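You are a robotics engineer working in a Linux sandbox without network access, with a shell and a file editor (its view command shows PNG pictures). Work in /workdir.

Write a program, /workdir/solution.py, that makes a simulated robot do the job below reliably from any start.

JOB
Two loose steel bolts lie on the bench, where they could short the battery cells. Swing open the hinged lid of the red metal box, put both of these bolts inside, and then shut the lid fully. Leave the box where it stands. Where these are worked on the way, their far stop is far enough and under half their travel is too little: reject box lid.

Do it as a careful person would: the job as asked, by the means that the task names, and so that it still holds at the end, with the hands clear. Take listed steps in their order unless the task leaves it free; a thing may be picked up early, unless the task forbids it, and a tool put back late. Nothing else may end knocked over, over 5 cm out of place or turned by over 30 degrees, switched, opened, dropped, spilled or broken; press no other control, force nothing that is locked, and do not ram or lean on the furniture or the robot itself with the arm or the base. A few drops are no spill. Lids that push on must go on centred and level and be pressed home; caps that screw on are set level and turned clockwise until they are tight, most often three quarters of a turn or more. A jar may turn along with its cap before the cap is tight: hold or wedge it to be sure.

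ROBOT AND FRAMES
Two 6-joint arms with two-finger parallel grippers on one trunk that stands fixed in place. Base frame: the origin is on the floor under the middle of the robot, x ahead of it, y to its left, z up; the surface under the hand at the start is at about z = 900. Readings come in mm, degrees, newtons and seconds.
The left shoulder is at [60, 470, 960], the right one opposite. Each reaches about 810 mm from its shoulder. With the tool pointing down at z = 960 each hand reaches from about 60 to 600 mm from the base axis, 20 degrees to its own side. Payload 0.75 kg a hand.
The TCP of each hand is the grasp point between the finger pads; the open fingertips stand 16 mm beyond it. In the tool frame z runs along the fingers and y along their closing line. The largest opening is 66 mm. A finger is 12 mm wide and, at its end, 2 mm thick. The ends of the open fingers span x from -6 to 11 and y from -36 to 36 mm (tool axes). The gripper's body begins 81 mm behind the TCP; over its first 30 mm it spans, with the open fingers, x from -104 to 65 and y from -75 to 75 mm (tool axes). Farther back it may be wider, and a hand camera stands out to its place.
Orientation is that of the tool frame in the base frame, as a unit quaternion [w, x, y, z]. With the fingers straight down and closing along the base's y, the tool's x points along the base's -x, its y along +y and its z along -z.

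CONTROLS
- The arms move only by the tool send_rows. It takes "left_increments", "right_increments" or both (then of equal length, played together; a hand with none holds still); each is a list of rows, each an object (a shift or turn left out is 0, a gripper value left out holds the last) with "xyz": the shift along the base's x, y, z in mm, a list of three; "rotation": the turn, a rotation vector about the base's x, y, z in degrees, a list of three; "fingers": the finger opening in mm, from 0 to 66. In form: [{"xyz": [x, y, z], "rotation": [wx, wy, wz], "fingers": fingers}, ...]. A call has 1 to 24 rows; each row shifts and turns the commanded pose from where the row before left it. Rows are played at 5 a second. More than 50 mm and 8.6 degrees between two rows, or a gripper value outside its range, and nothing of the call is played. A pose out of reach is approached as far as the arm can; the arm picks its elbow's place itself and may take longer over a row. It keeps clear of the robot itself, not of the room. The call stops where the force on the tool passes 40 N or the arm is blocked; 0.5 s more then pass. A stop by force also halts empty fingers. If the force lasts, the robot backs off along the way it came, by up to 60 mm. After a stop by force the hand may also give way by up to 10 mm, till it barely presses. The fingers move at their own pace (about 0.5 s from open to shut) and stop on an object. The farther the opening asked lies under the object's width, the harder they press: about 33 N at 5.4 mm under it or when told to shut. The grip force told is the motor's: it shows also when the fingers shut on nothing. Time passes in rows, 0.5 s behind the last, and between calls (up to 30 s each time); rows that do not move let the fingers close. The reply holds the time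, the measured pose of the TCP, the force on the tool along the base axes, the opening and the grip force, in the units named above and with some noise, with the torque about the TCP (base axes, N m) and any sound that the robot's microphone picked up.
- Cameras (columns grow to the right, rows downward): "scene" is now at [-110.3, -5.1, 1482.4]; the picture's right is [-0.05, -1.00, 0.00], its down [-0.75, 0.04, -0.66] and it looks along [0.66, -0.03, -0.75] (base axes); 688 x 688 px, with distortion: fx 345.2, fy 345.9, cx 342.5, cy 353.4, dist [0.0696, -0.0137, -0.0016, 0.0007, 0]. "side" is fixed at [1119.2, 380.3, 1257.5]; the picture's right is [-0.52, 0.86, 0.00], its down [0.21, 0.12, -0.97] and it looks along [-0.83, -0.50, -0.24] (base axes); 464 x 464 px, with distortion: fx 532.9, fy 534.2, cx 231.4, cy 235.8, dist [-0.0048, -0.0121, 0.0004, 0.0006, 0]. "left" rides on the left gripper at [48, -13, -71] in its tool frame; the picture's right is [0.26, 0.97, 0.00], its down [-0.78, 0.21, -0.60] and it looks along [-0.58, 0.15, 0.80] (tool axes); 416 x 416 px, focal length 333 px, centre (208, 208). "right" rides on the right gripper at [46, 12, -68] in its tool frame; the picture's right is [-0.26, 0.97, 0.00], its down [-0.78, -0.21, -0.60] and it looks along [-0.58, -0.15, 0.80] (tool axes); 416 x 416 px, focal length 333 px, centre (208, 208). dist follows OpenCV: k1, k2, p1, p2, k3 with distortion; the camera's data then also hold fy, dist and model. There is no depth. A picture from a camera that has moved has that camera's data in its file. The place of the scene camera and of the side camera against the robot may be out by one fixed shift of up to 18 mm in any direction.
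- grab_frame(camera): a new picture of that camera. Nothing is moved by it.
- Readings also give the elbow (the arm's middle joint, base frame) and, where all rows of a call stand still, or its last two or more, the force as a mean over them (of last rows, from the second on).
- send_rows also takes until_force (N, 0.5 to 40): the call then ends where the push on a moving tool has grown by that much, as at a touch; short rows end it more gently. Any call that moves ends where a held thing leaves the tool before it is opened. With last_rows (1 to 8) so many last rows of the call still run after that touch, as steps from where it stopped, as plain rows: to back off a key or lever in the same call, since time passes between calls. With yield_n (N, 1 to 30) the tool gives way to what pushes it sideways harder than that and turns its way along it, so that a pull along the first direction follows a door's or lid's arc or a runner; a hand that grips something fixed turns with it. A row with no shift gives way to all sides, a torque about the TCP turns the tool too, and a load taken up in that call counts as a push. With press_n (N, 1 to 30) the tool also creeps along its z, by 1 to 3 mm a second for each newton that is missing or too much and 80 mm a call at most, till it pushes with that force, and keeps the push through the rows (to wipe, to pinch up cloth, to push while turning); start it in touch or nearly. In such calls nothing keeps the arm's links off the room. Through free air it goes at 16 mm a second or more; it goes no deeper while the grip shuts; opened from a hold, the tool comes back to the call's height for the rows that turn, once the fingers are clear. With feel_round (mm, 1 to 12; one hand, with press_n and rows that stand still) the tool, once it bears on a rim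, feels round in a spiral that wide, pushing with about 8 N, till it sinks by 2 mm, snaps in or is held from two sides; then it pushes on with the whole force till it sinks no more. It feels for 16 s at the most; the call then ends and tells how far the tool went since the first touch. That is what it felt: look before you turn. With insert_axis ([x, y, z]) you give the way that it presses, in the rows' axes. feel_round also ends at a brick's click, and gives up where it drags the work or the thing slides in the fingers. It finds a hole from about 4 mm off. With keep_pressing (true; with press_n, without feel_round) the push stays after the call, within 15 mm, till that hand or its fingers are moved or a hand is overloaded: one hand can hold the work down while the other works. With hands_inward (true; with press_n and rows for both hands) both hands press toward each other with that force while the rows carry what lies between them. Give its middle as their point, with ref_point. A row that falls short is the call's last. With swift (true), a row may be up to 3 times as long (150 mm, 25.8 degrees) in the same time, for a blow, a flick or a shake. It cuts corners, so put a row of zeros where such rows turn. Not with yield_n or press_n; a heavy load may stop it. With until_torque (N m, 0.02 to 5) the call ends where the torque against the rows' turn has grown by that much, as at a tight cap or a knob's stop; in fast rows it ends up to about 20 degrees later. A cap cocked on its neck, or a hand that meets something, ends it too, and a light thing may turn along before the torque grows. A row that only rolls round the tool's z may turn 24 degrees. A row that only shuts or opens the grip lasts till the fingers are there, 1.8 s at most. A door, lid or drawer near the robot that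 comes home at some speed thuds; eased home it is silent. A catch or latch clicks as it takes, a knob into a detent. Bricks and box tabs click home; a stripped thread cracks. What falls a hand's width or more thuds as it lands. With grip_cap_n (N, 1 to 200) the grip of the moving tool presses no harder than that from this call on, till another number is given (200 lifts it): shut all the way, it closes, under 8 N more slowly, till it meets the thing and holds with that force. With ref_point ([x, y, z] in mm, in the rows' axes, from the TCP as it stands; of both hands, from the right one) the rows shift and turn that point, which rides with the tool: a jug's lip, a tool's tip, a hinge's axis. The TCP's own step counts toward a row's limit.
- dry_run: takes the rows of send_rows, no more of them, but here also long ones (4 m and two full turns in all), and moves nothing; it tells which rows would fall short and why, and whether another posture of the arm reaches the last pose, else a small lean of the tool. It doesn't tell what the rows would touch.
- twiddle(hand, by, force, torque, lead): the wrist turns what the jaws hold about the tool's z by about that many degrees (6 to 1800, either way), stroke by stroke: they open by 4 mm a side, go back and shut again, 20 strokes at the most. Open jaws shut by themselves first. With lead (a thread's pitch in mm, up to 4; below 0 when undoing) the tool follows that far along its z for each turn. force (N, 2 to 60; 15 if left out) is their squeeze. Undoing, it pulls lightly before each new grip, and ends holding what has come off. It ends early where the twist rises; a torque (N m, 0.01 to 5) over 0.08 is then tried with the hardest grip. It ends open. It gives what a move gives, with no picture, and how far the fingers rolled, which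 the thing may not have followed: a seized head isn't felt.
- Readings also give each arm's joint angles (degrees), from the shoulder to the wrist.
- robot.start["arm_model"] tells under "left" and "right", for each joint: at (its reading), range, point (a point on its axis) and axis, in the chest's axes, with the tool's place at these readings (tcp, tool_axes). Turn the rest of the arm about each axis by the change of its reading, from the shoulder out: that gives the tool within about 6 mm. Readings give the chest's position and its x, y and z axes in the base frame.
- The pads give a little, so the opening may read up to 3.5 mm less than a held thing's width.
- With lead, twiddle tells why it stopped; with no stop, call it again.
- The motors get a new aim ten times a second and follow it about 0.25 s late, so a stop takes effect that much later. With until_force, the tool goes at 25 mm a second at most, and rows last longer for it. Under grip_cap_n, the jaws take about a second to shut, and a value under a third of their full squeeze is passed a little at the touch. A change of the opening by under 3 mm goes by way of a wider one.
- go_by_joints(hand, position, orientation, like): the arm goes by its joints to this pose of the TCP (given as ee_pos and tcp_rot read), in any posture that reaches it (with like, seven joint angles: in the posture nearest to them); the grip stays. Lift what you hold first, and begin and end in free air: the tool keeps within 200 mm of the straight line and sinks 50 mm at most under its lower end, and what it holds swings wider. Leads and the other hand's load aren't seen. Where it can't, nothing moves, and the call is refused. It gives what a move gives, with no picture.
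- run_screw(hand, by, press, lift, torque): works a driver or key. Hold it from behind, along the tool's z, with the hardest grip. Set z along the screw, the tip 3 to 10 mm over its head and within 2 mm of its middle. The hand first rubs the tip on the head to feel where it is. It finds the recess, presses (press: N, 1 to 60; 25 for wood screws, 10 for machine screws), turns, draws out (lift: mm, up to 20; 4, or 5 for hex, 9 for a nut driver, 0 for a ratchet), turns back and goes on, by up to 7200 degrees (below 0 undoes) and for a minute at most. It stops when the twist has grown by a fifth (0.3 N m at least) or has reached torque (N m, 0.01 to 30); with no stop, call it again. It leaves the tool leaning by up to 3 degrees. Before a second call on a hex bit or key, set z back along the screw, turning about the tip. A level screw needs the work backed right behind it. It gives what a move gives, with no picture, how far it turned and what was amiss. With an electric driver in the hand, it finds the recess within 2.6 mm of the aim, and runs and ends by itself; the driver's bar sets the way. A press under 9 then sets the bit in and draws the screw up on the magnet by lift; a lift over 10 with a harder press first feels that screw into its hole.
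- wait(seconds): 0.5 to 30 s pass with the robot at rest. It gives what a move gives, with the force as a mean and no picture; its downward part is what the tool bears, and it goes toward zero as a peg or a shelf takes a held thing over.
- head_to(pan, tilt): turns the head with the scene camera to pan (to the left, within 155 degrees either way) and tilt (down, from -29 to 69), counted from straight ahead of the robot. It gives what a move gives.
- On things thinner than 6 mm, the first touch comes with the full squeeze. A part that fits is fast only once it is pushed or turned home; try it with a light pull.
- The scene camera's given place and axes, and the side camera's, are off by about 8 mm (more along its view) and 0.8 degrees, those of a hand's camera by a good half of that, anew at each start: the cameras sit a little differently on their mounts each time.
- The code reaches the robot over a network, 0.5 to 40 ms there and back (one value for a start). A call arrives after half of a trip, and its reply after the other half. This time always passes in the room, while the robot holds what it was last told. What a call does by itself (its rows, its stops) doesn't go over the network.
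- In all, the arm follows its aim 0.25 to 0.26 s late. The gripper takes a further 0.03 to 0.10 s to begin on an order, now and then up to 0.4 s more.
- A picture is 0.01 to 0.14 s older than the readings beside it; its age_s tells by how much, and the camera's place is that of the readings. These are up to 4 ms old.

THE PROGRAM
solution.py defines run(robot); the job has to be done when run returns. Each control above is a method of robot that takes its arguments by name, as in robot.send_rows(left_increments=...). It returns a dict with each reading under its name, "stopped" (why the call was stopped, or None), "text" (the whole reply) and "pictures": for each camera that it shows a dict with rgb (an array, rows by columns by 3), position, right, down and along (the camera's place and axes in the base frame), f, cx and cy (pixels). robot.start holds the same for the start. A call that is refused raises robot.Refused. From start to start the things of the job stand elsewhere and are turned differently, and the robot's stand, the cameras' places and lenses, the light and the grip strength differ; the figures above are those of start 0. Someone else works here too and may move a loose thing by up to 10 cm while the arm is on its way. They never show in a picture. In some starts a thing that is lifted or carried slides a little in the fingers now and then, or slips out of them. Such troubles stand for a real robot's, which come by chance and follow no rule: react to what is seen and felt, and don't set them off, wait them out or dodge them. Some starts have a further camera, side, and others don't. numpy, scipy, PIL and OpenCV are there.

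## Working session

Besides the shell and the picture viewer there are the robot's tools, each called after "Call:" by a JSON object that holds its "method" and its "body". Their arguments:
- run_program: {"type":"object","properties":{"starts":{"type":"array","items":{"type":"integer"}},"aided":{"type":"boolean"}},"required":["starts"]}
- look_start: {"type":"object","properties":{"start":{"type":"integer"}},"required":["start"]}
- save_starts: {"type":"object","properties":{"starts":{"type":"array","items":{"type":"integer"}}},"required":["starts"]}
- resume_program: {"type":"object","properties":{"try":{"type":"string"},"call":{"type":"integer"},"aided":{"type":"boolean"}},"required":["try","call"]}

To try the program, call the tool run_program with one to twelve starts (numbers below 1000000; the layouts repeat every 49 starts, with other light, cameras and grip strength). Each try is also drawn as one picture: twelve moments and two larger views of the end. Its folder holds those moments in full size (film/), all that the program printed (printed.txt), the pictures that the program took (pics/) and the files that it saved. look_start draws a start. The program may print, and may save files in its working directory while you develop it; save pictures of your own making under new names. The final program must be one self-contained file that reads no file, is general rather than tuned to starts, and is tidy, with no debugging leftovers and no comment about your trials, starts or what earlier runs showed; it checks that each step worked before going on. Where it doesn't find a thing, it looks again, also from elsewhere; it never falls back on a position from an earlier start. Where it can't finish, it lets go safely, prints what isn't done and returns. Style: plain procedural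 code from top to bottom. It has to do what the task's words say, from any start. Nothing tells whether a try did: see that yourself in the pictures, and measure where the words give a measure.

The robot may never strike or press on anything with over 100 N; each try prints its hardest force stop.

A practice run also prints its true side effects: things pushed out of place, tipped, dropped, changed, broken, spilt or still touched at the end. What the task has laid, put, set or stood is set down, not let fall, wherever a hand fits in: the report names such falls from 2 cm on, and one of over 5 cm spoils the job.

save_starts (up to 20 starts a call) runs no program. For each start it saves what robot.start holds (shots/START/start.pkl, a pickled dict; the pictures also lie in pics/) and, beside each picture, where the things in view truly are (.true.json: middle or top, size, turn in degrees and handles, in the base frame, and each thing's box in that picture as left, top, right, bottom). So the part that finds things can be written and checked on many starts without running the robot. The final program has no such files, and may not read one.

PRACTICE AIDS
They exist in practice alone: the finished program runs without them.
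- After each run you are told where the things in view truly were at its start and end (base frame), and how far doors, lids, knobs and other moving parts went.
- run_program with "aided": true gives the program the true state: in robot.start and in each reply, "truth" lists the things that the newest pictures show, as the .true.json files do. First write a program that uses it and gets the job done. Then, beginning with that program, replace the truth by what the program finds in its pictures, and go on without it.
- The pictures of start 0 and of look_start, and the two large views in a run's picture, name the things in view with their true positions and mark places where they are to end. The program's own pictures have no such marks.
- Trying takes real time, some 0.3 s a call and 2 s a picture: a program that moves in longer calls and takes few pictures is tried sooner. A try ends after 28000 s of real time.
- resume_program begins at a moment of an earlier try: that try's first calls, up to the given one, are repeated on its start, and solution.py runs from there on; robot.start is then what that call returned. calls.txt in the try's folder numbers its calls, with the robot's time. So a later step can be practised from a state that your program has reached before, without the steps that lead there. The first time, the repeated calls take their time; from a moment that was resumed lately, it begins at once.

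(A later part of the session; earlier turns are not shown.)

```bash
cd /workdir && cat src/p2b.py src/p3.py
```

```text
def overlap(a, b):
    return np.count_nonzero(a & b) / max(np.count_nonzero(a | b), 1)


def handle_evidence(pic, red, place, box):
    """How much steel shows against the red where this box pose has its handle."""
    inside = box_mask(pic, place, box)
    uv = project(pic, place, from_lid(box, BAR_POINTS, box[3]))
    steel = 0.6 - cv2.erode(red, np.ones((3, 3))) / np.median(red[inside > 0])
    return np.mean(sample(steel * cv2.erode(inside, np.ones((5, 5))), uv))


def guess_box(state, pic):
    """Rough box pose and lid state from the largest red patch over the bench, with that patch and its match."""
    place = camera_place(state, pic)
    red, mask = redness(pic)
    grid = bench_grid(WORK_AREA, 4.0, 40).reshape(-1, 3)
    uv = project(pic, place, grid)
    mask = largest_patch(mask * cv2.fillConvexPoly(0 * mask, cv2.convexHull(uv.astype(np.int32)), 1))
    if mask.sum() < 300:
        raise Trouble('no red box in sight')
    middle = np.argwhere(mask).mean(0)[::-1]
    under = lambda pixel: grid[norm(uv - pixel).argmin(), :2]
    guesses = []
    for yaw, angle in itertools.product(range(0, 360, 10), (0, OPEN)):
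        box = np.r_[under(middle), yaw, angle]
        moments = cv2.moments(box_mask(pic, place, box))
        box[:2] += box[:2] - under(np.array([moments['m10'], moments['m01']]) / max(moments['m00'], 1))
        guesses.append((overlap(mask, box_mask(pic, place, box)), box))
    match, box = max(guesses, key=lambda guess: guess[0])
    return box, match, red, mask


def bench_grid(area, step, height):
    x, y = np.meshgrid(np.arange(area[0][0], area[1][0], step), np.arange(area[0][1], area[1][1], step))
    return np.stack([x, y, 0 * x + BENCH + height], -1)


def top_view(state, pic, grid):
    """A picture redrawn from above, and the mask of what it covers."""
    uv = project(pic, camera_place(state, pic), grid).astype(np.float32)
    seen = (uv.min(2) > 1) & (uv.max(2) < len(pic['rgb']) - 2)
    return cv2.remap(pic['rgb'], uv, None, cv2.INTER_LINEAR, borderMode=cv2.BORDER_REPLICATE), seen


def disc(diameter):
    return cv2.getStructuringElement(cv2.MORPH_ELLIPSE, (int(diameter / CELL) | 1,) * 2)


def bar_means(image, cells, yaws, patches):
    """Means of a top view over patches (along, along, across, across) of bars laid at these cells and yaws."""
    padded = np.pad(cv2.blur(np.float32(image), (3, 3)), 40, mode='edge')
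    means = []
    for a0, a1, c0, c1 in patches:
        points = np.array(list(itertools.product(np.arange(a0, a1 + 1, 4.0), np.arange(c0, c1 + 1, 3.0), [0])))
        at = np.rint(points @ np.swapaxes(rot(Z, yaws), 1, 2) / CELL).astype(int) + 40
        means.append(padded[cells[:, :1, None] + at[..., 1], cells[:, 1:, None] + at[..., 0]].mean(-1))
    return np.array(means)


def bolt_shapes(odd, around, grid):
    """Bars of a bolt's size that are `odd` and have little `around` them: (score, bolt), best first."""
    yaws, found, odd = np.arange(0, 180, 6.0), [], odd.copy()
    for _ in range(BOLTS + 2):
        cells = 2 * np.argwhere(cv2.blur(odd, (5, 5))[::2, ::2] > 0.35)
        if not len(cells):
            break
        thirds = bar_means(odd, cells, yaws, [(-26, -10, -3, 3), (-8, 8, -3, 3), (10, 26, -3, 3)])
        beside = bar_means(around, cells, yaws, [(-20, 20, 17, 23), (-20, 20, -23, -17), (38, 46, -3, 3), (-46, -38, -3, 3)])
        score = (thirds.min(0) + thirds.mean(0) - beside.max(0) - beside.mean(0)) / 2
        cell, yaw = np.unravel_index(score.argmax(), score.shape)
        centre, yaw = grid[tuple(cells[cell])], yaws[yaw]
        along, across, _ = np.moveaxis((grid - centre) @ rot(Z, yaw), -1, 0)
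        weight = odd * (abs(along) < 36) * (abs(across) < 12)
        ears = [weight[(abs(along - end) < 6) & (abs(across) > 6)].sum() for end in (24, -24)]
        found.append((score.max(), np.r_[centre[:2], yaw + 180 * (ears[1] > ears[0])]))
        odd[(abs(along) < 31) & (abs(across) < 8)] = 0
    return found


def bench_view(state, pic, area):
    """Bolt shapes on an area of the bench, and how far each cell of it is from anything but bare bench."""
    grid, place = bench_grid(area, CELL, BOLT_HEIGHT - 2), camera_place(state, pic)
    rgb, seen = top_view(state, pic, grid)
    seen &= sample(box_mask(pic, place, state[PART['box']]), project(pic, place, grid)) == 0
    grey = rgb.astype(np.float32).mean(2)
    if seen.mean() < 0.05:
        return [], 0 * grey
    usual = np.median(rgb[seen & (grey >= np.median(grey[seen]))], 0)
    shade = cv2.blur(rgb, (3, 3)) / usual
    foreign = ~seen | (shade.mean(2) < 0.5) | (np.ptp(shade, axis=2) > 0.22)
    bulky = cv2.dilate(cv2.morphologyEx(np.uint8(foreign), cv2.MORPH_OPEN, disc(20)), disc(25))
    valid = cv2.dilate(bulky & foreign, disc(9)) == 0
    smooth = lambda image: cv2.GaussianBlur(np.float32(image), (0, 0), 10 / CELL)
    filled = np.where(valid, grey, (smooth(grey * valid) + 1e-3 * usual.mean()) / (smooth(valid) + 1e-3))
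    ground = cv2.medianBlur(np.uint8(filled), int(45 / CELL) | 1) + np.float32(1)
    odd = cv2.morphologyEx(np.clip((abs(grey / ground - 1) - 0.03) / 0.12, 0, 1), cv2.MORPH_CLOSE, disc(7)) * valid
    clutter = ~valid & (cv2.erode(np.uint8(seen), disc(20)) > 0)
    bare = np.pad(np.uint8(valid & (cv2.blur(odd, (5, 5)) < 0.6)), 1)
    return bolt_shapes(odd, odd + 0.6 * clutter, grid), cv2.distanceTransform(bare, cv2.DIST_L2, 3)[1:-1, 1:-1] * CELL


def box_view(state, pic):
    """Bolt shapes on the floor of the open box: bright steel on red, seen through the opening."""
    box, eye = state[PART['box']], camera_place(state, pic)[0]
    grid = bench_grid([box[:2] - 100, box[:2] + 100], CELL, BOLT_HEIGHT + 4)
    rgb, seen = top_view(state, pic, grid)
    at_rim = grid + (eye - grid) * (BENCH + BODY[1, 2] - grid[0, 0, 2]) / (eye[2] - grid[0, 0, 2])
    for points in (grid, at_rim):
        seen &= (abs((points - from_box(box, 0 * Z)) @ rot(Z, box[2]))[..., :2] < BODY[1, :2] - 3).all(2)
    shine = cv2.morphologyEx(cv2.blur(rgb[..., 1] * seen, (2, 2)), cv2.MORPH_TOPHAT, disc(28))
    odd = np.float32(np.clip((shine / np.percentile(pic['rgb'][..., 1], 80) - 0.12) / 0.15, 0, 1))
    return bolt_shapes(odd, 0.2 * odd, grid)


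# ---------------------------------------------------------------- planning

DOWN = np.diag([-1.0, 1, -1])
FINGER_Z = np.array([16, 9, 2, -6, -14, -22, -31, -40, -50, -60, -70.0])
FINGER_POINTS = np.array([[np.interp(z, [-55, -4, 16], xs), side * (1e-3 + outer * np.interp(z, [-60, -40, 16], [23, 21, 1])), z]
                          for z in FINGER_Z for xs in ([-20, -8.8, -2.1], [35, 12.6, 7.9])
                          for side in (-1, 1) for outer in (0, 1)])
# Rail, camera, camera bracket and wrist as balls: x, y, z, radius.
HAND_BALLS = np.array([[x, y, -95, 16] for x in (-7, 12) for y in np.linspace(-65, 65, 7)]
                      + [[55, y, -81, 12] for y in (-14, 14)] + [[40, 0, -100, 14]]
                      + [[-84, y, -116, 22] for y in (-8, 8)] + [[-50, 0, -130, 22]]
                      + [[0, 0, z, 33] for z in (-135, -165, -195)])
PICK_WIDTH, FREE_WIDTH = 48.0, 28.0
LIFT = np.array([0, -1.0, 0, 0, 0, 0])
HOPELESS = 100.0


def block_distance(points, low, high):
    d = np.maximum(np.float32(low) - points, points - np.float32(high))
    return norm(np.maximum(d, 0)) + np.minimum(np.maximum(np.maximum(d[..., 0], d[..., 1]), d[..., 2]), 0)


def wall_distance(points):
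    return np.maximum(block_distance(points, *BODY), -block_distance(points, BODY[0] + [2, 2, -99], BODY[1] + [-2, -2, 99]))


def clearance(world, p, axes, width, angle=None, load=None, at_handle=False):
    """Least gap between the hand, with what it holds, and bench, box, lid and loose bolts."""
    box = world['state'][PART['box']]
    angle = box[3] if angle is None else angle
    balls = np.vstack([np.c_[FINGER_POINTS, np.zeros(len(FINGER_POINTS))], HAND_BALLS] + ([] if load is None else [load]))
    spread = np.zeros((len(balls), 3))
    spread[:len(FINGER_POINTS), 1] = np.sign(FINGER_POINTS[:, 1]) / 2
    frame = rot(Z, box[2])
    local = np.float32(balls[:, :3] + spread * np.asarray(width)[..., None, None])
    points = local @ np.float32(np.swapaxes(axes, -1, -2) @ frame) + np.float32((p - from_box(box, 0 * Z)) @ frame)[..., None, :]
    gap = wall_distance(points)
    on_lid = (points - np.float32(HINGE)) @ np.float32(rot(-X, angle))
    gap = np.minimum(gap, block_distance(on_lid, *SLAB))
    if not at_handle:
        gap = np.minimum(gap, block_distance(on_lid, [-39, BAR[1] - 4, 0], BAR + [39, 4, 4]))
    for x, y, yaw in world['bolts'] + world['inside']:
        on_bolt = (points - np.float32([x - box[0], y - box[1], 0] @ frame)) @ np.float32(rot(Z, yaw - box[2]))
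        gap = np.minimum(gap, block_distance(on_bolt, [-26, -6, 0], [26, 6, 14]))
    body = slice(len(FINGER_POINTS), len(FINGER_POINTS) + len(HAND_BALLS))
    height = (points[..., body, 2] - HAND_BALLS[:, 3]).min(-1)
    return np.minimum((gap - balls[:, 3]).min(-1), height / 3)


def gap_cost(gap, wanted, least):
    return (np.maximum(wanted - gap, 0) / 3) ** 2 + np.where(gap < least, HOPELESS + 5 * (least - gap), 0)


def posture_cost(q):
    """Small for easy postures, larger near a straight elbow or wrist, hopeless beyond a joint's range."""
    beyond = np.maximum(np.maximum(JOINT_LOW - q, q - JOINT_HIGH), 0).sum(-1)
    ease = (np.maximum(62 - q[..., 2], 0) / 14) ** 2 + (np.maximum(30 - q[..., 4], 0) / 12) ** 2 + (q[..., 3] / 90) ** 2
    return np.where(beyond > 0, HOPELESS + 3 * beyond, 0) + ease


def search(cost, low, high, size=100):
    """The parameters of least cost within bounds, by differential evolution."""
    rng = np.random.default_rng(0)
    tries = rng.uniform(low, high, (12 * size, len(low)))
    costs = cost(tries)
    for generation in range(120):
        order = np.argsort(costs)[:size]
        tries, costs = tries[order], costs[order]
        if costs[size // 3] < 1.05 * costs[0] + 0.3 < HOPELESS or costs[0] > HOPELESS + 3000 / (generation + 1):
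            break
        good, one, other = (tries[rng.integers(0, n, size)] for n in (size // 6, size, size))
        more = np.clip(tries + rng.uniform(0.3, 0.9, (size, 1)) * (good - tries + one - other), low, high)
        new = cost(more)
        tries, costs = np.where((new < costs)[:, None], more, tries), np.minimum(new, costs)
    return tries[costs.argmin()], costs.min()


def leaning(yaw, across, along, flip=0):
    """Tool axes that point down, leaned across and along a level line, the fingers closing across that line."""
    return rot(Z, yaw) @ rot(X, across) @ rot(Y, along) @ DOWN @ rot(Z, 180.0 * (np.asarray(flip) > 0))


def way_in(world, hand, p, axes, back, rise):
    """Joint angles on the way down to a pose, from `rise` above it and `back` behind it along the fingers."""
    goal = joints_for(world['state'], hand, p, axes)
    above = joints_for(world['state'], hand, p - axes[..., 2] * np.asarray(back)[..., None], axes)
    above = above + LIFT * np.degrees(rise / norm(p - shoulder(hand)))[..., None]
    return goal[..., None, :] + (above - goal)[..., None, :] * np.array([1, 0.7, 0.4, 0.18, 0])[:, None]


def way_cost(world, hand, way, width, wanted, least, **more):
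    gap = clearance(world, *tool_pose(world['state'], hand, way), width, **more)
    return posture_cost(way).max(-1) + gap_cost(gap.min(-1), wanted, least) + 2 * np.maximum(least - gap, 0).sum(-1)


def plan_view(world, hand, target, distance, near, unlike=(), slant=25):
    """Joint angles from which the hand camera sees a point, close to `near` and turned unlike earlier views."""
    state = world['state']
    position, mount = world['mount'][hand]
    ray = mount @ [0, -0.26, 0.966]

    def joints(u):
        axes = leaning(u[..., 0], u[..., 1], u[..., 2])
        p = target - (axes @ (position + ray * u[..., 3:])[..., None])[..., 0]
        return joints_for(state, hand, p, axes), p, axes

    def cost(u):
        q, p, axes = joints(u)
        sight = axes @ ray
        total = posture_cost(q) + gap_cost(clearance(world, p, axes, 66), 45, 25) + gap_cost(p[:, 2] - BENCH, 70, 40)
        total += np.minimum(acos(-sight[:, 2]) / slant, 5 + acos(-sight[:, 2]) / 40) ** 2 + ((u[:, 3] - distance) / 40) ** 2 + (norm(q - near) / 80) ** 2
        total += (np.maximum(p[:, 0] - target[0], 0) / 30) ** 2
        if target[2] < BENCH + 20:
            total += gap_cost(sight_gap(state, target, -sight) / 3, 12, 1)
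        for other in unlike:
            total += 12 * np.exp(-(norm(q - other) / 75) ** 2)
        return total

    u, least = search(cost, [-180, -80, -80, distance - 20], [180, 80, 80, distance + 220])
    return joints(u)[0], least


def sight_gap(state, target, rays):
    """How near to the box's walls or lid each ray from a point passes."""
    box = state[PART['box']]
    points = (target + rays[..., None, :] * np.arange(30, 260, 6)[:, None] - from_box(box, 0 * Z)) @ rot(Z, box[2])
    lid = block_distance((points - HINGE) @ rot(-X, box[3]), *SLAB)
    return np.minimum(wall_distance(points), lid).min(-1)


def pinch_position(spot, axes, width):
    """TCP position at which the fingers stand round a shank lying at a spot, the lower tip on the bench."""
    slant = abs(axes[..., 2, :])
    depth = (BOLT_HEIGHT - 5 * slant[..., :1] - SHANK / 2 * slant[..., 1:2]) / slant[..., 2:]
    height = BENCH + BOLT_HEIGHT + (width - SHANK) / 2 * slant[..., 1:2]
    return spot[..., :2] @ np.eye(2, 3) + Z * height - axes @ TIP + axes[..., 2] * depth


def without(bolts, bolt):
    return [other for other in bolts if norm(other[:2] - bolt[:2]) > 8]


def plan_pick(world, hand, bolt, tilts=(-52, 52), flips=(-1, 1), angle=None):
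    """How to take a bolt by its shank. The fingers may meet it askew; shutting turns it square to them."""
    others = dict(world, bolts=without(world['bolts'], bolt))
    spot = bolt[:2] - 3 * rot(Z, bolt[2])[:2, 0]

    def tool_axes(u):
        return leaning(bolt[2] + u[..., 0] + 180 * (u[..., 3] > 0), u[..., 1], u[..., 2])

    def way(u):
        return way_in(world, hand, pinch_position(spot, tool_axes(u), PICK_WIDTH - u[..., 5:]), tool_axes(u), u[..., 4], 70)

    def cost(u):
        total = way_cost(others, hand, way(u), PICK_WIDTH - u[:, 5:], 14, 2, angle=angle)
        return total + ((u / [16, 10, 30, 9, 40, 8]) ** 2).sum(1)

    u, least = search(cost, [-45, -25, tilts[0], flips[0], 0, 0], [45, 25, tilts[1], flips[1], 70, 18], 50)
    p, axes = pinch_position(spot, tool_axes(u), SHANK), tool_axes(u)
    line = np.r_[spot, BENCH + BOLT_HEIGHT] + np.outer([-22, -10, 3, 16, 28], rot(Z, bolt[2] + u[0])[:, 0])
    return {'hand': hand, 'cost': least, 'tilt': u[2], 'flip': u[3], 'width': PICK_WIDTH - u[5], 'u': u, 'way': way(u),
            'shut': joints_for(world['state'], hand, p, axes), 'load': np.c_[(line - p) @ axes, [6, 6, 6, 6, 9]]}


def plan_set_down(world, pick, taker):
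    """Where and how to lay a held bolt on bare bench, in easy reach of the taker and clear of the open lid."""
    hand, box = pick['hand'], world['state'][PART['box']]
    crowd = np.array([box[:2], from_lid(box, BAR, OPEN)[:2]] + [bolt[:2] for bolt in world['bolts']])

    def way(u):
        axes = leaning(u[..., 2], u[..., 3], pick['tilt'])
        return way_in(world, hand, pinch_position(u, axes, SHANK), axes, 0, 70)

    def cost(u):
        out = u[:, :2] - shoulder(taker)[:2]
        askew = np.sin(np.radians(atan(out[:, 1], out[:, 0]) - u[:, 2]))
        room = sample(world['room'], (u[:, :2] - WORK_AREA[0]) / CELL)
        total = way_cost(world, hand, way(u), FREE_WIDTH, 14, 3, load=pick['load']) + (u[:, 3] / 8) ** 2
        total += (np.maximum(norm(out) + 70 * abs(askew) - 570, 0) / 20) ** 2 + 2 * askew ** 2 + gap_cost(room / 5, 16, 8)
        return total + ((np.maximum([190, 160] + [90] * len(world['bolts']) - norm(u[:, None, :2] - crowd), 0) / 20) ** 2).sum(1)

    u, least = search(cost, [*WORK_AREA[0], -180, -20], [*WORK_AREA[1], 180, 20])
    return {'cost': least, 'way': way(u), 'bolt': u[:3]}


def plan_stow(world, hand, load):
    """How to bring a held bolt as near to the floor of the open box as the hand fits."""
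    box = world['state'][PART['box']]
    lowest = np.vstack([load, [[x, y, TIP[2], 0] for x in (-2, 8) for y in (-FREE_WIDTH / 2, FREE_WIDTH / 2)]])

    def pose(u):
        axes = leaning(u[..., 3], u[..., 4], u[..., 5])
        below = (axes[..., 2, :] @ (lowest[:, :3] - load[2, :3]).T - lowest[:, 3]).min(-1)
        centre = from_box(box, u[..., :3]) - Z * below[..., None]
        return centre - axes @ load[2, :3], axes, centre

    def cost(u):
        p, axes, centre = pose(u)
        fall = centre[:, 2] - BENCH - 2 - BOLT_HEIGHT
        total = way_cost(world, hand, way_in(world, hand, p, axes, u[:, 6], 90), FREE_WIDTH, 13, 4, angle=OPEN, load=load)
        total += (HOPELESS + 3 * (fall - 42)) * (fall > 42)
        return total + (total < HOPELESS) * ((fall / 7) ** 2 + ((u / [90, 50, 99, 9999, 40, 60, 60]) ** 2).sum(1))

    u, least = search(cost, [-62, -38, 4, -180, -60, -70, 0], [62, 38, 45, 180, 60, 70, 70])
    p, axes, centre = pose(u)
    return {'cost': least, 'u': u, 'way': way_in(world, hand, p, axes, u[6], 90), 'centre': centre}


LID_ANGLES = np.array([0, 0, 10, 20, 30, 40, 52, 62, 72, 82, 92, OPEN])


def lid_poses(box, u, fork, angles=LID_ANGLES):
    """Tool poses and finger openings along the lid's arc.

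    The fingers hold the handle bar where the arm can follow it all the way. Otherwise (fork) one finger
    lifts the bar from below, and the lid's free edge then rides between the two fingers.
    """
    t = LID_ANGLES / OPEN
    across = u[..., :3] @ np.array([(1 - t) ** 2, 2 * t * (1 - t), t ** 2])
    axes = leaning(box[2], across, u[..., 3:4] + u[..., 4:5] * t, u[..., 5:6])
    slope = np.radians(angles + across - 90)
    sin, cos, tan = np.sin(slope), np.cos(slope), np.tan(slope)
    if fork:
        wide = np.interp(LID_ANGLES, [0, 30], [52, 42])
        hook = np.array([BAR[1] + 16 * cos + (11 + wide / 2) * sin - 18 * (np.arange(len(t)) == 0),
                         BAR[2] + 16 * sin - (11 + wide / 2) * cos, wide + 0 * sin])
        overlap = np.interp(LID_ANGLES, [40, 52, OPEN], [33, 21, 14])
        wide = np.minimum((17 + overlap * abs(tan)) / cos, 66)
        cage = np.array([SLAB[0, 1] + overlap + wide / 2 * abs(sin), overlap / 2 * tan, wide])
        y, z, width = hook + (cage - hook) * np.interp(LID_ANGLES, [20, 40], [0, 1])
        grip = TIP
    else:
        y, z, width = BAR[1] + 0 * sin, BAR[2] + 0 * sin, BAR_WIDTH + 0 * sin
        grip = TIP - 13 * Z
    on_lid = np.stack([u[..., 6:] + 0 * y, y, z], -1)[..., None]
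    return from_box(box, (rot(-X, angles) @ on_lid)[..., 0] + HINGE) - axes @ grip, axes, width


def plan_lid(world, hand, fork):
    state = world['state']

    def cost(u):
        p, axes, width = lid_poses(state[PART['box']], u, fork)
        q = joints_for(state, hand, p, axes)
        total = posture_cost(q).max(1) + (abs(np.diff(q, axis=1)).max((1, 2)) / 15) ** 2
        total += (u[:, 3] / 40) ** 2 + (u[:, 4] / 20) ** 2 + ((u[:, 0] + u[:, 2] - 2 * u[:, 1]) / 80) ** 2 + (u[:, 6] / 10) ** 2
        if fork:
            start = way_in(world, hand, p[:, 0], axes[:, 0], 25, 45)
            return total + way_cost(world, hand, start, 52, 8, 3, angle=0) + ((u[:, 0] - 47) / 5) ** 2 + (u[:, 2] / 25) ** 2 + 6
        total += gap_cost(clearance(world, p[:, 3::3], axes[:, 3::3], BAR_WIDTH, LID_ANGLES[3::3], at_handle=True).min(1), 11, 5)
        for end in (0, -1):
            way = way_in(world, hand, p[:, end], axes[:, end], 35, 25)[:, ::2]
            gap = clearance(world, *tool_pose(state, hand, way), FREE_WIDTH, LID_ANGLES[end], at_handle=True)
            total += gap_cost(gap.min(1), 9, 2)
        along = np.radians(u[:, 3:4] + u[:, 4:5] * [0, 1])
        covered = 9 / np.maximum(np.cos(along) - 0.27 * abs(np.sin(along)), 0.01) + np.sign(along) * u[:, 6:]
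        return total + (u[:, 0] / 50) ** 2 + gap_cost(31 - covered.max(1), 10, -2)

    bounds = ([40, 35, 10, -35, -30, -1, -6], [55, 55, 46, 35, 30, 1, 6]) if fork else ([-70, -110, -130, -72, -30, -1, -16], [70, 70, 10, 72, 30, 1, 16])
    u, least = search(cost, *bounds)
    return {'hand': hand, 'fork': fork, 'u': u, 'cost': least}
```

```bash
cd /workdir && cat src/p4.py src/p5.py dev/wrap.py
```

```text
# ---------------------------------------------------------------- moving

# How far each joint trails its command while it moves.
DRAG = np.array([0.17, 1.13, 0.35, 0.22, 0.21, 0.19])
FAST, SLOW, GENTLE = 32.0, 10.0, 5.0


def sag(q):
    """How far the weight of the arm bends each joint."""
    upper, fore = np.sin(np.radians(q[1] + CRANK)), np.sin(np.radians(q[1] + q[2]))
    return np.array([0, 1.27 * upper + 2.69 * fore - 2.0, 1.38 * fore - 0.98, 0, 0.06, 0])


def joints(world, hand):
    return np.delete(world['reading'][hand + '_joint angles'], 2)


def opening(world, hand):
    return world['reading'][hand + '_width']


def anchor(world, hand, q):
    """Go to joint angles by an absolute order, so that the commanded pose is known."""
    target = q - sag(q)
    p, axes = forward(hand, target)
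    quaternion = np.roll(Rotation.from_matrix(axes).as_quat(), 1)
    for _ in range(4):
        world['reading'] = world['robot'].go_by_joints(hand=hand, position=p.tolist(), orientation=quaternion.tolist(),
                                                       like=np.insert(target, 2, 0).tolist())
        if not world['reading']['stopped']:
            break
    world[hand].update(command=(p, axes), aim=joints(world, hand), sense=np.zeros(6))


def play(world, hand, path, widths):
    """Send joint angles as rows, allowing for sag and drag. Gives the reason if the arm was stopped."""
    arm, rows = world[hand], []
    reached = path[0]
    for q, ahead, width in zip(path, np.vstack([path[1:], path[-1:]]), widths):
        arm['sense'] = np.where(abs(ahead - reached) > 0.12, np.sign(ahead - reached), arm['sense'])
        reached = np.where((ahead - reached) * arm['sense'] > 0, ahead, reached)
        p, axes = forward(hand, q - sag(q) + DRAG * arm['sense'] + arm['trim'])
        shift = p - arm['command'][0]
        spin = Rotation.from_matrix(axes @ arm['command'][1].T).as_rotvec(degrees=True)
        parts = int(max(norm(shift) / 49, norm(spin) / 8.5)) + 1
        if abs(width - arm['width']) > 3.2:
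            arm['width'] = float(width)
        rows += [{'xyz': (shift / parts).tolist(), 'rotation': (spin / parts).tolist(), 'fingers': arm['width']}] * parts
        arm.update(command=(p, axes), aim=q)
    for first in range(0, len(rows), 24):
        world['reading'] = world['robot'].send_rows(**{hand + '_increments': rows[first:first + 24]})
        stopped = world['reading']['stopped'] or ('out of reach' in world['reading']['text'] and 'out of reach')
        if stopped:
            anchor(world, hand, joints(world, hand))
            return stopped
    return None


def move(world, hand, way, pace, widths=None):
    """Move through joint angles at a pace in mm a row. A stop by force is tried again, more slowly."""
    arm = world[hand]
    way = np.vstack([arm['aim'], way])
    widths = np.r_[arm['width'], np.broadcast_to(arm['width'] if widths is None else widths, len(way) - 1)]
    stuck = 0
    while True:
        lengths = np.maximum(norm(np.diff(forward(hand, way)[0], axis=0)), 4.5 * abs(np.diff(way, axis=0)).max(1))
        marks = np.r_[0, np.cumsum(np.ceil(lengths / pace + 1e-6))]
        path = np.array([np.interp(np.arange(marks[-1] + 1), marks, column) for column in np.c_[way, widths].T]).T
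        stopped = play(world, hand, path[:, :6], path[:, 6])
        if not stopped:
            return
        done = norm(path[:, :6] - arm['aim']).argmin()
        stuck += 1 if done < 3 else 0.25
        if 'force' not in stopped or stuck > 2.5:
            raise Trouble(f'the {hand} arm was stopped: {stopped}')
        rest = path[min(done + 1, len(path) - 1):]
        way, widths, pace = np.vstack([arm['aim'], rest[:, :6]]), np.r_[arm['width'], rest[:, 6]], max(np.min(pace) / 2, 3)


def settle(world, hand):
    """Take up what is left between the aim and the readings."""
    arm = world[hand]
    for _ in range(3):
        aim, now = arm['aim'], joints(world, hand)
        if norm(forward(hand, aim)[0] - forward(hand, now)[0]) < 3:
            return
        arm['trim'] = np.clip(arm['trim'] + (aim - now) * np.where((aim - now) * arm['sense'] > 0, 0.8, 0.4), -0.6, 0.6)
        play(world, hand, np.array([now, aim, aim]), [arm['width']] * 3)


def set_fingers(world, hand, width):
    move(world, hand, [world[hand]['aim']] * 4, SLOW, width)


def travel(world, hand, goal, width=None, load=None):
    """Go to joint angles, raising the arm on the way as far as is needed to pass over things."""
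    start = world[hand]['aim']
    wide = max(world[hand]['width'], width or 0)
    share = np.linspace(0, 1, 30)[:, None]
    gaps = lambda q: clearance(world, *tool_pose(world['state'], hand, q), wide, load=load)
    routes = []
    for first, last in itertools.product(range(0, 41, 5), repeat=2):
        a, b = start + LIFT * first, goal + LIFT * last
        path = np.vstack([start + (a - start) * share[::3], a + (b - a) * share, b + (goal - b) * share[2::3]])
        p = tool_pose(world['state'], hand, path)[0]
        gap = np.minimum(gaps(path), (p[:, 2] - BENCH) / 3)
        wanted = np.minimum(30, np.minimum(gap[0] + 0.7 * norm(path - start), gap[-1] + 0.7 * norm(path - goal)))
        routes.append((20 * np.max(wanted - gap) + first + last + 1e4 * (min(a[1], b[1]) < JOINT_LOW[1]), first, last))
    _, first, last = min(routes)
    world[hand]['trim'] = np.zeros(6)
    move(world, hand, [start + LIFT * first, goal + LIFT * last, goal], FAST, None if width is None else [world[hand]['width'], width, width])


def park(world, hands=SIDE):
    for hand in hands:
        if norm(world[hand]['aim'] - HOME) > 8:
            travel(world, hand, HOME)


# ---------------------------------------------------------------- looking

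SURE, LIKELY = 0.5, 0.35


def picture(world, name):
    pic = dict(world['robot'].grab_frame(camera=name)['pictures'][name], name=name)
    if name in SIDE:
        pic.update(joints=joints(world, name), mount=world['mount'][name])
    return pic


def the_box(world):
    return world['state'][PART['box']]


def lid_is_open(world):
    return the_box(world)[3] > OPEN / 2


def doubt_box(world, shift, yaw, lid=0.0):
    world['cov'][PART['box'], PART['box']] += np.array([shift, shift, yaw, lid]) ** 2


def refine(world, pic, red, mask):
    """Fit the box to a picture, and keep the result if the fit is good."""
    outline = red_outline(pic, red, mask) if mask.sum() > 300 else []
    if len(outline) < 50:
        return False
    state, cov, quality, _ = fit_outline(world['state'], world['cov'], pic, outline)
    if quality > 0.6:
        world.update(state=state, cov=cov)
    return quality > 0.6


def view(world, hand, target, distance, near, unlike=(), slant=25):
    """Take a picture of a point with a hand camera."""
    park(world, [other for other in SIDE if other != hand])
    q, cost = plan_view(world, hand, target, distance, near, unlike, slant)
    if cost > HOPELESS:
        raise Trouble(f'the {hand} camera cannot get a view of {np.round(target)}')
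    travel(world, hand, q, 66)
    world['reading'] = world['robot'].wait(seconds=0.5)
    return picture(world, hand)


def view_box(world, hand, near, unlike=(), slant=25):
    """Refine the box pose with a hand camera, from another place if the first does not do. Gives the picture."""
    tried = list(unlike)
    for _ in range(3):
        target, distance = ([0, 10, 50], 290) if lid_is_open(world) else ([0, 0, 45], 260)
        pic = view(world, hand, from_box(the_box(world), np.array(target)), distance, near, tried, slant)
        red, mask = redness(pic)
        if refine(world, pic, red, largest_patch(mask)):
            return pic
        tried.append(pic['joints'])
    raise Trouble(f'the {hand} camera does not find the box where it was')


def learn_arm(world, hand):
    """Find how the arm truly stands against its readings, from views of the box in unlike postures."""
    views = world[hand]['views']
    while len(views) < 4:
        views.append(view_box(world, hand, world[hand]['aim'] * [1, 1, 1, 0, 1, 0], views)['joints'])


def observe(world):
    """With the arms out of the way, find the box, its lid and the loose bolts in the scene picture."""
    park(world)
    pic = picture(world, 'scene')
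    guess, match, red, mask = guess_box(world['state'], pic)
    doubt_box(world, 3, 1)
    if overlap(mask, box_mask(pic, camera_place(world['state'], pic), the_box(world))) < match - 0.08:
        world['state'][PART['box']] = guess
        doubt_box(world, 40, 20)
    if not refine(world, pic, red, mask):
        raise Trouble('the red patch does not look like the box')
    place = camera_place(world['state'], pic)
    if not lid_is_open(world):
        seen = [handle_evidence(pic, red, place, the_box(world) + [0, 0, half, 0]) for half in (0, 180)]
        world['state'][PART['box'][2]] += 180 * (seen[1] > seen[0])
    found, world['room'] = bench_view(world['state'], pic, WORK_AREA)
    cover = cv2.dilate(box_mask(pic, place, the_box(world)), np.ones((15, 15)))
    behind = [bolt for bolt in world['bolts'] if sample(cover, project(pic, place, on_bench(bolt)[None]))[0]]
    world['bolts'] = [bolt for score, bolt in found if score > SURE and is_new(bolt, world['no bolts'])]
    world['bolts'] += [bolt for bolt in behind if is_new(bolt, world['bolts'])]
    world['hints'] = [bolt for score, bolt in found if score > 0.2]


def on_bench(bolt):
    return np.r_[bolt[:2], BENCH + BOLT_HEIGHT]


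def is_new(bolt, known):
    return all(norm(bolt[:2] - other[:2]) > 20 for other in known)


def look_at_bolt(world, hand, bolt, near):
    """Where exactly a bolt lies, seen from close by."""
    tried = []
    for _ in range(2):
        pic = view(world, hand, on_bench(bolt), 190, near, tried)
        found = bench_view(world['state'], pic, [bolt[:2] - 110, bolt[:2] + 110])[0]
        found = [seen for score, seen in found if score > LIKELY and norm(seen[:2] - bolt[:2]) < 30]
        if found:
            world['bolts'] = without(world['bolts'], bolt) + found[:1]
            return found[0]
        tried.append(pic['joints'])
    world['bolts'] = without(world['bolts'], bolt)
    world['no bolts'].append(bolt)
    raise Trouble('no bolt lies where one was seen')


def look_inside(world, hand, unlike=()):
    pic = view_box(world, hand, world[hand]['aim'], unlike, slant=8)
    world['inside'] = [bolt for score, bolt in box_view(world['state'], pic) if score > LIKELY][:min(world['lifted'], BOLTS)]
    return pic['joints']


def hunt(world):
    """Look for a bolt with the hand cameras: round the box, at faint marks, then all over the bench."""
    box = the_box(world)
    spots = [box[:2] + 140 * rot(Z, bearing)[:2, 0] for bearing in (0, 60, -60, 120, -120, 180)]
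    spots += [hint[:2] for hint in world['hints']] + list(itertools.product((360, 580), (300, 100, -100, -300)))
    for spot in map(on_bench, spots):
        cost, hand = min((plan_view(world, hand, spot, 280, world[hand]['aim'])[1], hand) for hand in SIDE)
        if cost < HOPELESS:
            pic = view(world, hand, spot, 280, world[hand]['aim'])
            found = bench_view(world['state'], pic, [spot[:2] - 170, spot[:2] + 170])[0]
            world['bolts'] = [bolt for score, bolt in found if score > SURE]
            if world['bolts']:
                return


# ---------------------------------------------------------------- handling

def swing_lid(world, goal):
    """Lead the lid all the way to its open stop, or down onto the box."""
    plan = min((plan_lid(world, hand, fork) for hand in SIDE for fork in (False, True)), key=lambda p: p['cost'])
    hand, fork = plan['hand'], plan['fork']
    if plan['cost'] > HOPELESS:
        raise Trouble('the lid is out of reach')

    def course():
        p, axes, widths = (part[::1 if goal else -1] for part in lid_poses(the_box(world), plan['u'], fork))
        ends = [way_in(world, hand, p[end], axes[end], 35, 35) for end in (0, -1)]
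        return ends, joints_for(world['state'], hand, p, axes), widths if fork else widths - 2

    view_box(world, hand, course()[0][0][0])
    ends, arc, widths = course()
    reach_in(world, hand, ends[0], widths[0] if fork else FREE_WIDTH)
    world[hand]['escape'] = ends[0]
    if not fork:
        set_fingers(world, hand, widths[0])
        if world['reading'][hand + '_grasp_force'] < 2:
            raise Trouble('the fingers missed the handle')
    try:
        move(world, hand, arc[1:], GENTLE, widths[1:])
    except Trouble:
        done = norm(arc - world[hand]['aim']).argmin()
        move(world, hand, arc[done::-1], GENTLE, widths[done::-1])
        raise
    finally:
        doubt_box(world, 12, 6)
    world['state'][PART['box'][3]] = goal
    world[hand]['escape'] = ends[1]
    withdraw(world, hand)


def reach_in(world, hand, way, width=None, load=None):
    travel(world, hand, way[0], width, load)
    world[hand]['escape'] = way
    move(world, hand, way[1:3], SLOW)
    settle(world, hand)
    move(world, hand, way[3:], GENTLE)
    settle(world, hand)


def withdraw(world, hand):
    """Open the fingers and leave by the way that the hand came in."""
    way = world[hand].pop('escape', None)
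    if world[hand]['width'] < FREE_WIDTH - 4:
        set_fingers(world, hand, FREE_WIDTH)
    if way is not None:
        move(world, hand, way[norm(way - world[hand]['aim']).argmin()::-1], SLOW)


def holds(world, hand):
    return world[hand]['width'] == 0 and opening(world, hand) > 4


def take_bolt(world, pick, bolt):
    hand = pick['hand']
    seen = look_at_bolt(world, hand, bolt, pick['way'][0])
    flip = pick['flip'] * np.sign(np.cos(np.radians(seen[2] - bolt[2])))
    pick = plan_pick(world, hand, seen, np.clip(pick['tilt'] + np.array([-6, 6]), -52, 52), [flip, flip])
    if pick['cost'] > HOPELESS:
        pick = plan_pick(world, hand, seen)
    if pick['cost'] > HOPELESS:
        raise Trouble('a bolt is out of reach')
    way, touch = pick['way'], -0.5 * LIFT
    travel(world, hand, way[0], pick['width'])
    world[hand]['escape'] = way
    move(world, hand, way[1:4], SLOW)
    settle(world, hand)
    move(world, hand, way[4:] + touch, GENTLE)
    share = np.linspace(0.25, 1, 4)
    move(world, hand, way[-1] + np.outer(share, pick['shut'] - way[-1]) + touch, SLOW,
         pick['width'] + share * (SHANK - pick['width']))
    set_fingers(world, hand, 0)
    if not holds(world, hand):
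        raise Trouble('the fingers missed the bolt')
    world['bolts'] = without(world['bolts'], seen)
    world['lifted'] += 1
    world[hand]['taken'] = pick
    move(world, hand, world[hand].pop('escape')[-2::-1], SLOW)
    if not holds(world, hand):
        raise Trouble('the bolt slipped out')
    return pick


def let_go(world, hand, way):
    reach_in(world, hand, way, load=world[hand]['taken']['load'])
    if not holds(world, hand):
        raise Trouble('the bolt slipped out')
    withdraw(world, hand)


def rate_arms(world):
    """How well each arm can bring a bolt into the box."""
    costs = {}
    for hand, tilt in itertools.product(SIDE, (-30, 30)):
        axes = leaning(0, 0, tilt)
        line = np.outer([-25, -12, 0, 12, 25], X) + on_bench([0, 0]) - pinch_position(np.zeros(2), axes, SHANK)
        costs[hand] = min(costs.get(hand, np.inf), plan_stow(world, hand, np.c_[line @ axes, [7] * 5])['cost'])
    world['stowers'] = {hand: cost for hand, cost in sorted(costs.items(), key=lambda item: item[1]) if cost < HOPELESS}
    if not world['stowers']:
        raise Trouble('the inside of the box is out of reach')


def best_pick(world, bolt):
    """The best way to take a bolt so that the same hand can lay it in the box."""
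    best = {'total': HOPELESS}
    others = dict(world, bolts=without(world['bolts'], bolt))
    for tilts in [(-52, 52), (-52, -35), (-35, -18), (18, 35), (35, 52)]:
        for hand in world['stowers']:
            pick = plan_pick(world, hand, bolt, tilts)
            if pick['cost'] + world['stowers'][hand] < best['total'] - 3:
                pick['total'] = pick['cost'] + plan_stow(others, hand, pick['load'])['cost']
                best = min(best, pick, key=lambda p: p['total'])
    return best


def easiest_pick(world, bolt, angle=None):
    return min((plan_pick(world, hand, bolt, angle=angle) for hand in SIDE), key=lambda p: p['cost'])


def shift_bolt(world, pick):
    """Lay the held bolt where the arm that serves the box takes it easily."""
    place = plan_set_down(world, pick, next(iter(world['stowers'])))
    if place['cost'] > HOPELESS:
        raise Trouble('there is no free place on the bench')
    let_go(world, pick['hand'], place['way'])
    world['bolts'].append(place['bolt'])
    world['shifted'].append(place['bolt'])


def stow_one(world):
    """Bring one bolt into the box, or a step nearer to it."""
    pick, bolt = min(((best_pick(world, bolt), bolt) for bolt in world['bolts']), key=lambda pair: pair[0]['total'])
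    awkward = pick['total'] > min(world['stowers'].values()) + 14 and is_new(bolt, world['shifted'])
    if awkward or pick['total'] >= HOPELESS:
        pick = easiest_pick(world, bolt)
        if pick['cost'] < HOPELESS:
            shift_bolt(world, take_bolt(world, pick, bolt))
        elif easiest_pick(world, bolt, 0)['cost'] < HOPELESS:
            shut_lid(world)
        else:
            world['no bolts'].append(bolt)
            raise Trouble('a bolt is out of reach')
        return
    pick = take_bolt(world, pick, bolt)
    stow = plan_stow(world, pick['hand'], pick['load'])
    if stow['cost'] > HOPELESS:
        shift_bolt(world, pick)
        return
    let_go(world, pick['hand'], stow['way'])
    world['laid in'] += 1


def recover(world):
    """Put back what a hand still holds and get both hands clear."""
    for hand in SIDE:
        if holds(world, hand) and 'taken' in world[hand]:
            way = world[hand].pop('escape', None)
            if way is not None:
                move(world, hand, way[:1], SLOW)
            let_go(world, hand, world[hand]['taken']['way'])
        withdraw(world, hand)
    park(world)


# ---------------------------------------------------------------- the job

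def survey(world):
    for pan, tilt in [(0, 48), (20, 40), (-20, 40), (0, 62)]:
        world['robot'].head_to(pan=pan, tilt=tilt)
        try:
            observe(world)
            break
        except Trouble as trouble:
            print(f'Looking again: {trouble}.')
    else:
        raise Trouble('the box is not to be seen')
    for hand in sorted(SIDE, key=lambda hand: norm(the_box(world)[:2] - shoulder(hand)[:2])):
        learn_arm(world, hand)
    rate_arms(world)


def open_lid(world):
    observe(world)
    if lid_is_open(world):
        return
    for bolt in world['bolts'][:BOLTS]:
        pick = easiest_pick(world, bolt)
        if pick['cost'] < HOPELESS and easiest_pick(world, bolt, OPEN)['cost'] > pick['cost'] + 20:
            shift_bolt(world, take_bolt(world, pick, bolt))
    swing_lid(world, OPEN)
    observe(world)
    if not lid_is_open(world):
        raise Trouble('the lid did not stay open')


def stow_bolts(world):
    hand = next(iter(world['stowers']))
    for _ in range(4 * BOLTS):
        open_lid(world)
        stand = look_inside(world, hand)
        if len(world['inside']) < world['laid in'] or (len(world['inside']) < BOLTS and not world['bolts']):
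            look_inside(world, hand, [stand])
        if len(world['inside']) == BOLTS and not world['bolts']:
            return
        if not world['bolts']:
            hunt(world)
        if world['bolts']:
            stow_one(world)
        elif world['inside'] and world['laid in'] >= BOLTS:
            return
        else:
            raise Trouble('a bolt is neither on the bench nor in the box')
    raise Trouble('the bolts do not get into the box')


def shut_lid(world):
    observe(world)
    if lid_is_open(world):
        swing_lid(world, 0)
        observe(world)
    if lid_is_open(world):
        raise Trouble('the lid is still open')


def wake(robot):
    world = {'robot': robot, 'reading': robot.start, 'state': np.zeros(len(SPREAD)), 'cov': np.diag(SPREAD ** 2),
             'mount': {}, 'bolts': [], 'inside': [], 'no bolts': [], 'shifted': [], 'lifted': 0, 'laid in': 0}
    for hand in SIDE:
        world[hand] = {'width': 66.0, 'trim': np.zeros(6), 'views': []}
        axes = forward(hand, joints(world, hand))[1]
        world['mount'][hand] = find_mount(hand, robot.start['pictures'][hand], axes, opening(world, hand))
    for hand in SIDE:
        anchor(world, hand, HOME)
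    return world


def attempt(world, action):
    try:
        action(world)
        return True
    except (Trouble, world['robot'].Refused) as trouble:
        print(f'Trouble: {trouble}.')
        return False


def run(robot):
    world = wake(robot)
    steps = [(survey, 3, 'finding the box'), (open_lid, 5, 'opening the lid'),
             (stow_bolts, 10, 'putting both bolts into the box'), (shut_lid, 4, 'shutting the lid')]
    for number, (step, tries, _) in enumerate(steps):
        for _ in range(tries):
            if attempt(world, step):
                break
            attempt(world, recover)
        else:
            print('Not done: ' + ', '.join(words for _, _, words in steps[number:]) + '.')
            return
    print('Both bolts are in the box and the lid is shut.')

# ================= development wrapper
import pickle, time, traceback
np.set_printoptions(suppress=True, linewidth=220, formatter={'float': lambda x: f'{x:.1f}'})
LOG = []; PICS = []; W = {}; TRUTH = {}; NOTES = []; DETAIL = open('detail.txt', 'w')
def dbg(*a): print(*a, file=DETAIL, flush=True)
def note(*a): NOTES.append(' '.join(map(str, a))); dbg('!!', *a)
def tstr():
    return ' '.join(f"{t['name'][-3:]}{[int(c) for c in t['centre']]}{t.get('now', t.get('yaw')):.0f}" + (f"t{t['tilt']}" if t.get('tilt') else '') if t['name'] != 'reject box lid' else f"lid{t['now']:.0f}"
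                    for t in TRUTH.get('now', []) if t['name'] in ('bolt', 'reject box', 'reject box lid'))
class Spy:
    def __init__(self, robot): self.r = robot; self.start = robot.start; self.Refused = robot.Refused; self.n = 0
    def __getattr__(self, name):
        def call(**kw):
            r = getattr(self.r, name)(**kw); self.n += 1
            if r.get('truth'): TRUTH['now'] = r['truth']
            if r.get('stopped'): note('STOP', self.n, name, r['stopped']); dbg(r['text'])
            for k in r:
                if 'sound' in k and r[k]: note('sound', self.n, r[k])
            return r
        return call
def patch(name, after):
    inner = globals()[name]
    def outer(*a, **k):
        t = time.process_time(); out = inner(*a, **k); after(out, time.process_time() - t, *a, **k); return out
    globals()[name] = outer
def a_play(out, dt, world, hand, path, widths):
    q = joints(world, hand); r = world['reading']; p = tool_pose(world['state'], hand, q)[0]
    LOG.append(dict(h=hand, q=q, aim=path[-1], start=path[0], sense=world[hand]['sense'].copy(), trim=world[hand]['trim'].copy(), stop=out))
    dbg(f"  {world['robot'].n} t{r['time']} {hand[0]} n{len(path)} p{p.round().astype(int)} err{forward(hand, q)[0] - forward(hand, path[-1])[0]} q{q.round().astype(int)} F{np.round(r[hand + '_wrist_force']).astype(int)} w{r[hand + '_width']} g{r[hand + '_grasp_force']}", tstr())
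def a_picture(pic, dt, world, name):
    PICS.append(dict(pic=pic, state=world['state'].copy(), cov=world['cov'].copy(), truth=TRUTH.get('now'), n=world['robot'].n, stowed=world['laid in'],
                     by=[f.name for f in traceback.extract_stack() if f.name not in ('outer', 'a_picture')][-4:]))
def a_fit(out, dt, state, cov, pic, outline):
    PICS[-1]['after'] = out[0]
    dbg('fit', pic['name'], f'q{out[2]:.2f}', 'box', out[0][30:], 'err', out[0][PART[pic['name']]], tstr())
    if out[2] < 0.6: note('badfit', PICS[-1]['n'], pic['name'], round(out[2], 2))
patch('play', a_play); patch('picture', a_picture); patch('fit_outline', a_fit)
patch('wake', lambda out, dt, robot: W.update(w=out))
patch('bench_view', lambda out, dt, state, pic, *a: dbg('bolts', pic['name'], [(round(float(s), 2), b.round().astype(int).tolist()) for s, b in out[0][:4]], tstr()))
for _n in ('plan_lid', 'plan_pick', 'plan_stow'):
    patch(_n, lambda out, dt, world, hand, *a, _n=_n, **k: dbg(_n, hand, out.get('fork', ''), f"{out['cost']:.1f}", out['u'], f'{dt:.1f}s'))
patch('plan_set_down', lambda out, dt, *a: dbg('set_down', f"{out['cost']:.1f}", out['bolt']))
_run = run
def run(robot):
    try: _run(Spy(robot))
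    except Exception: print(traceback.format_exc()[-500:])
    pickle.dump((LOG, PICS), open('log.pkl', 'wb'))
    print('NOTES', '; '.join(NOTES)[:600], f'cpu {time.process_time():.0f}')
patch('box_view', lambda out, dt, state, pic: dbg('inside', pic['name'], [(round(float(s), 2), b.round().astype(int).tolist()) for s, b in out], tstr()))
```

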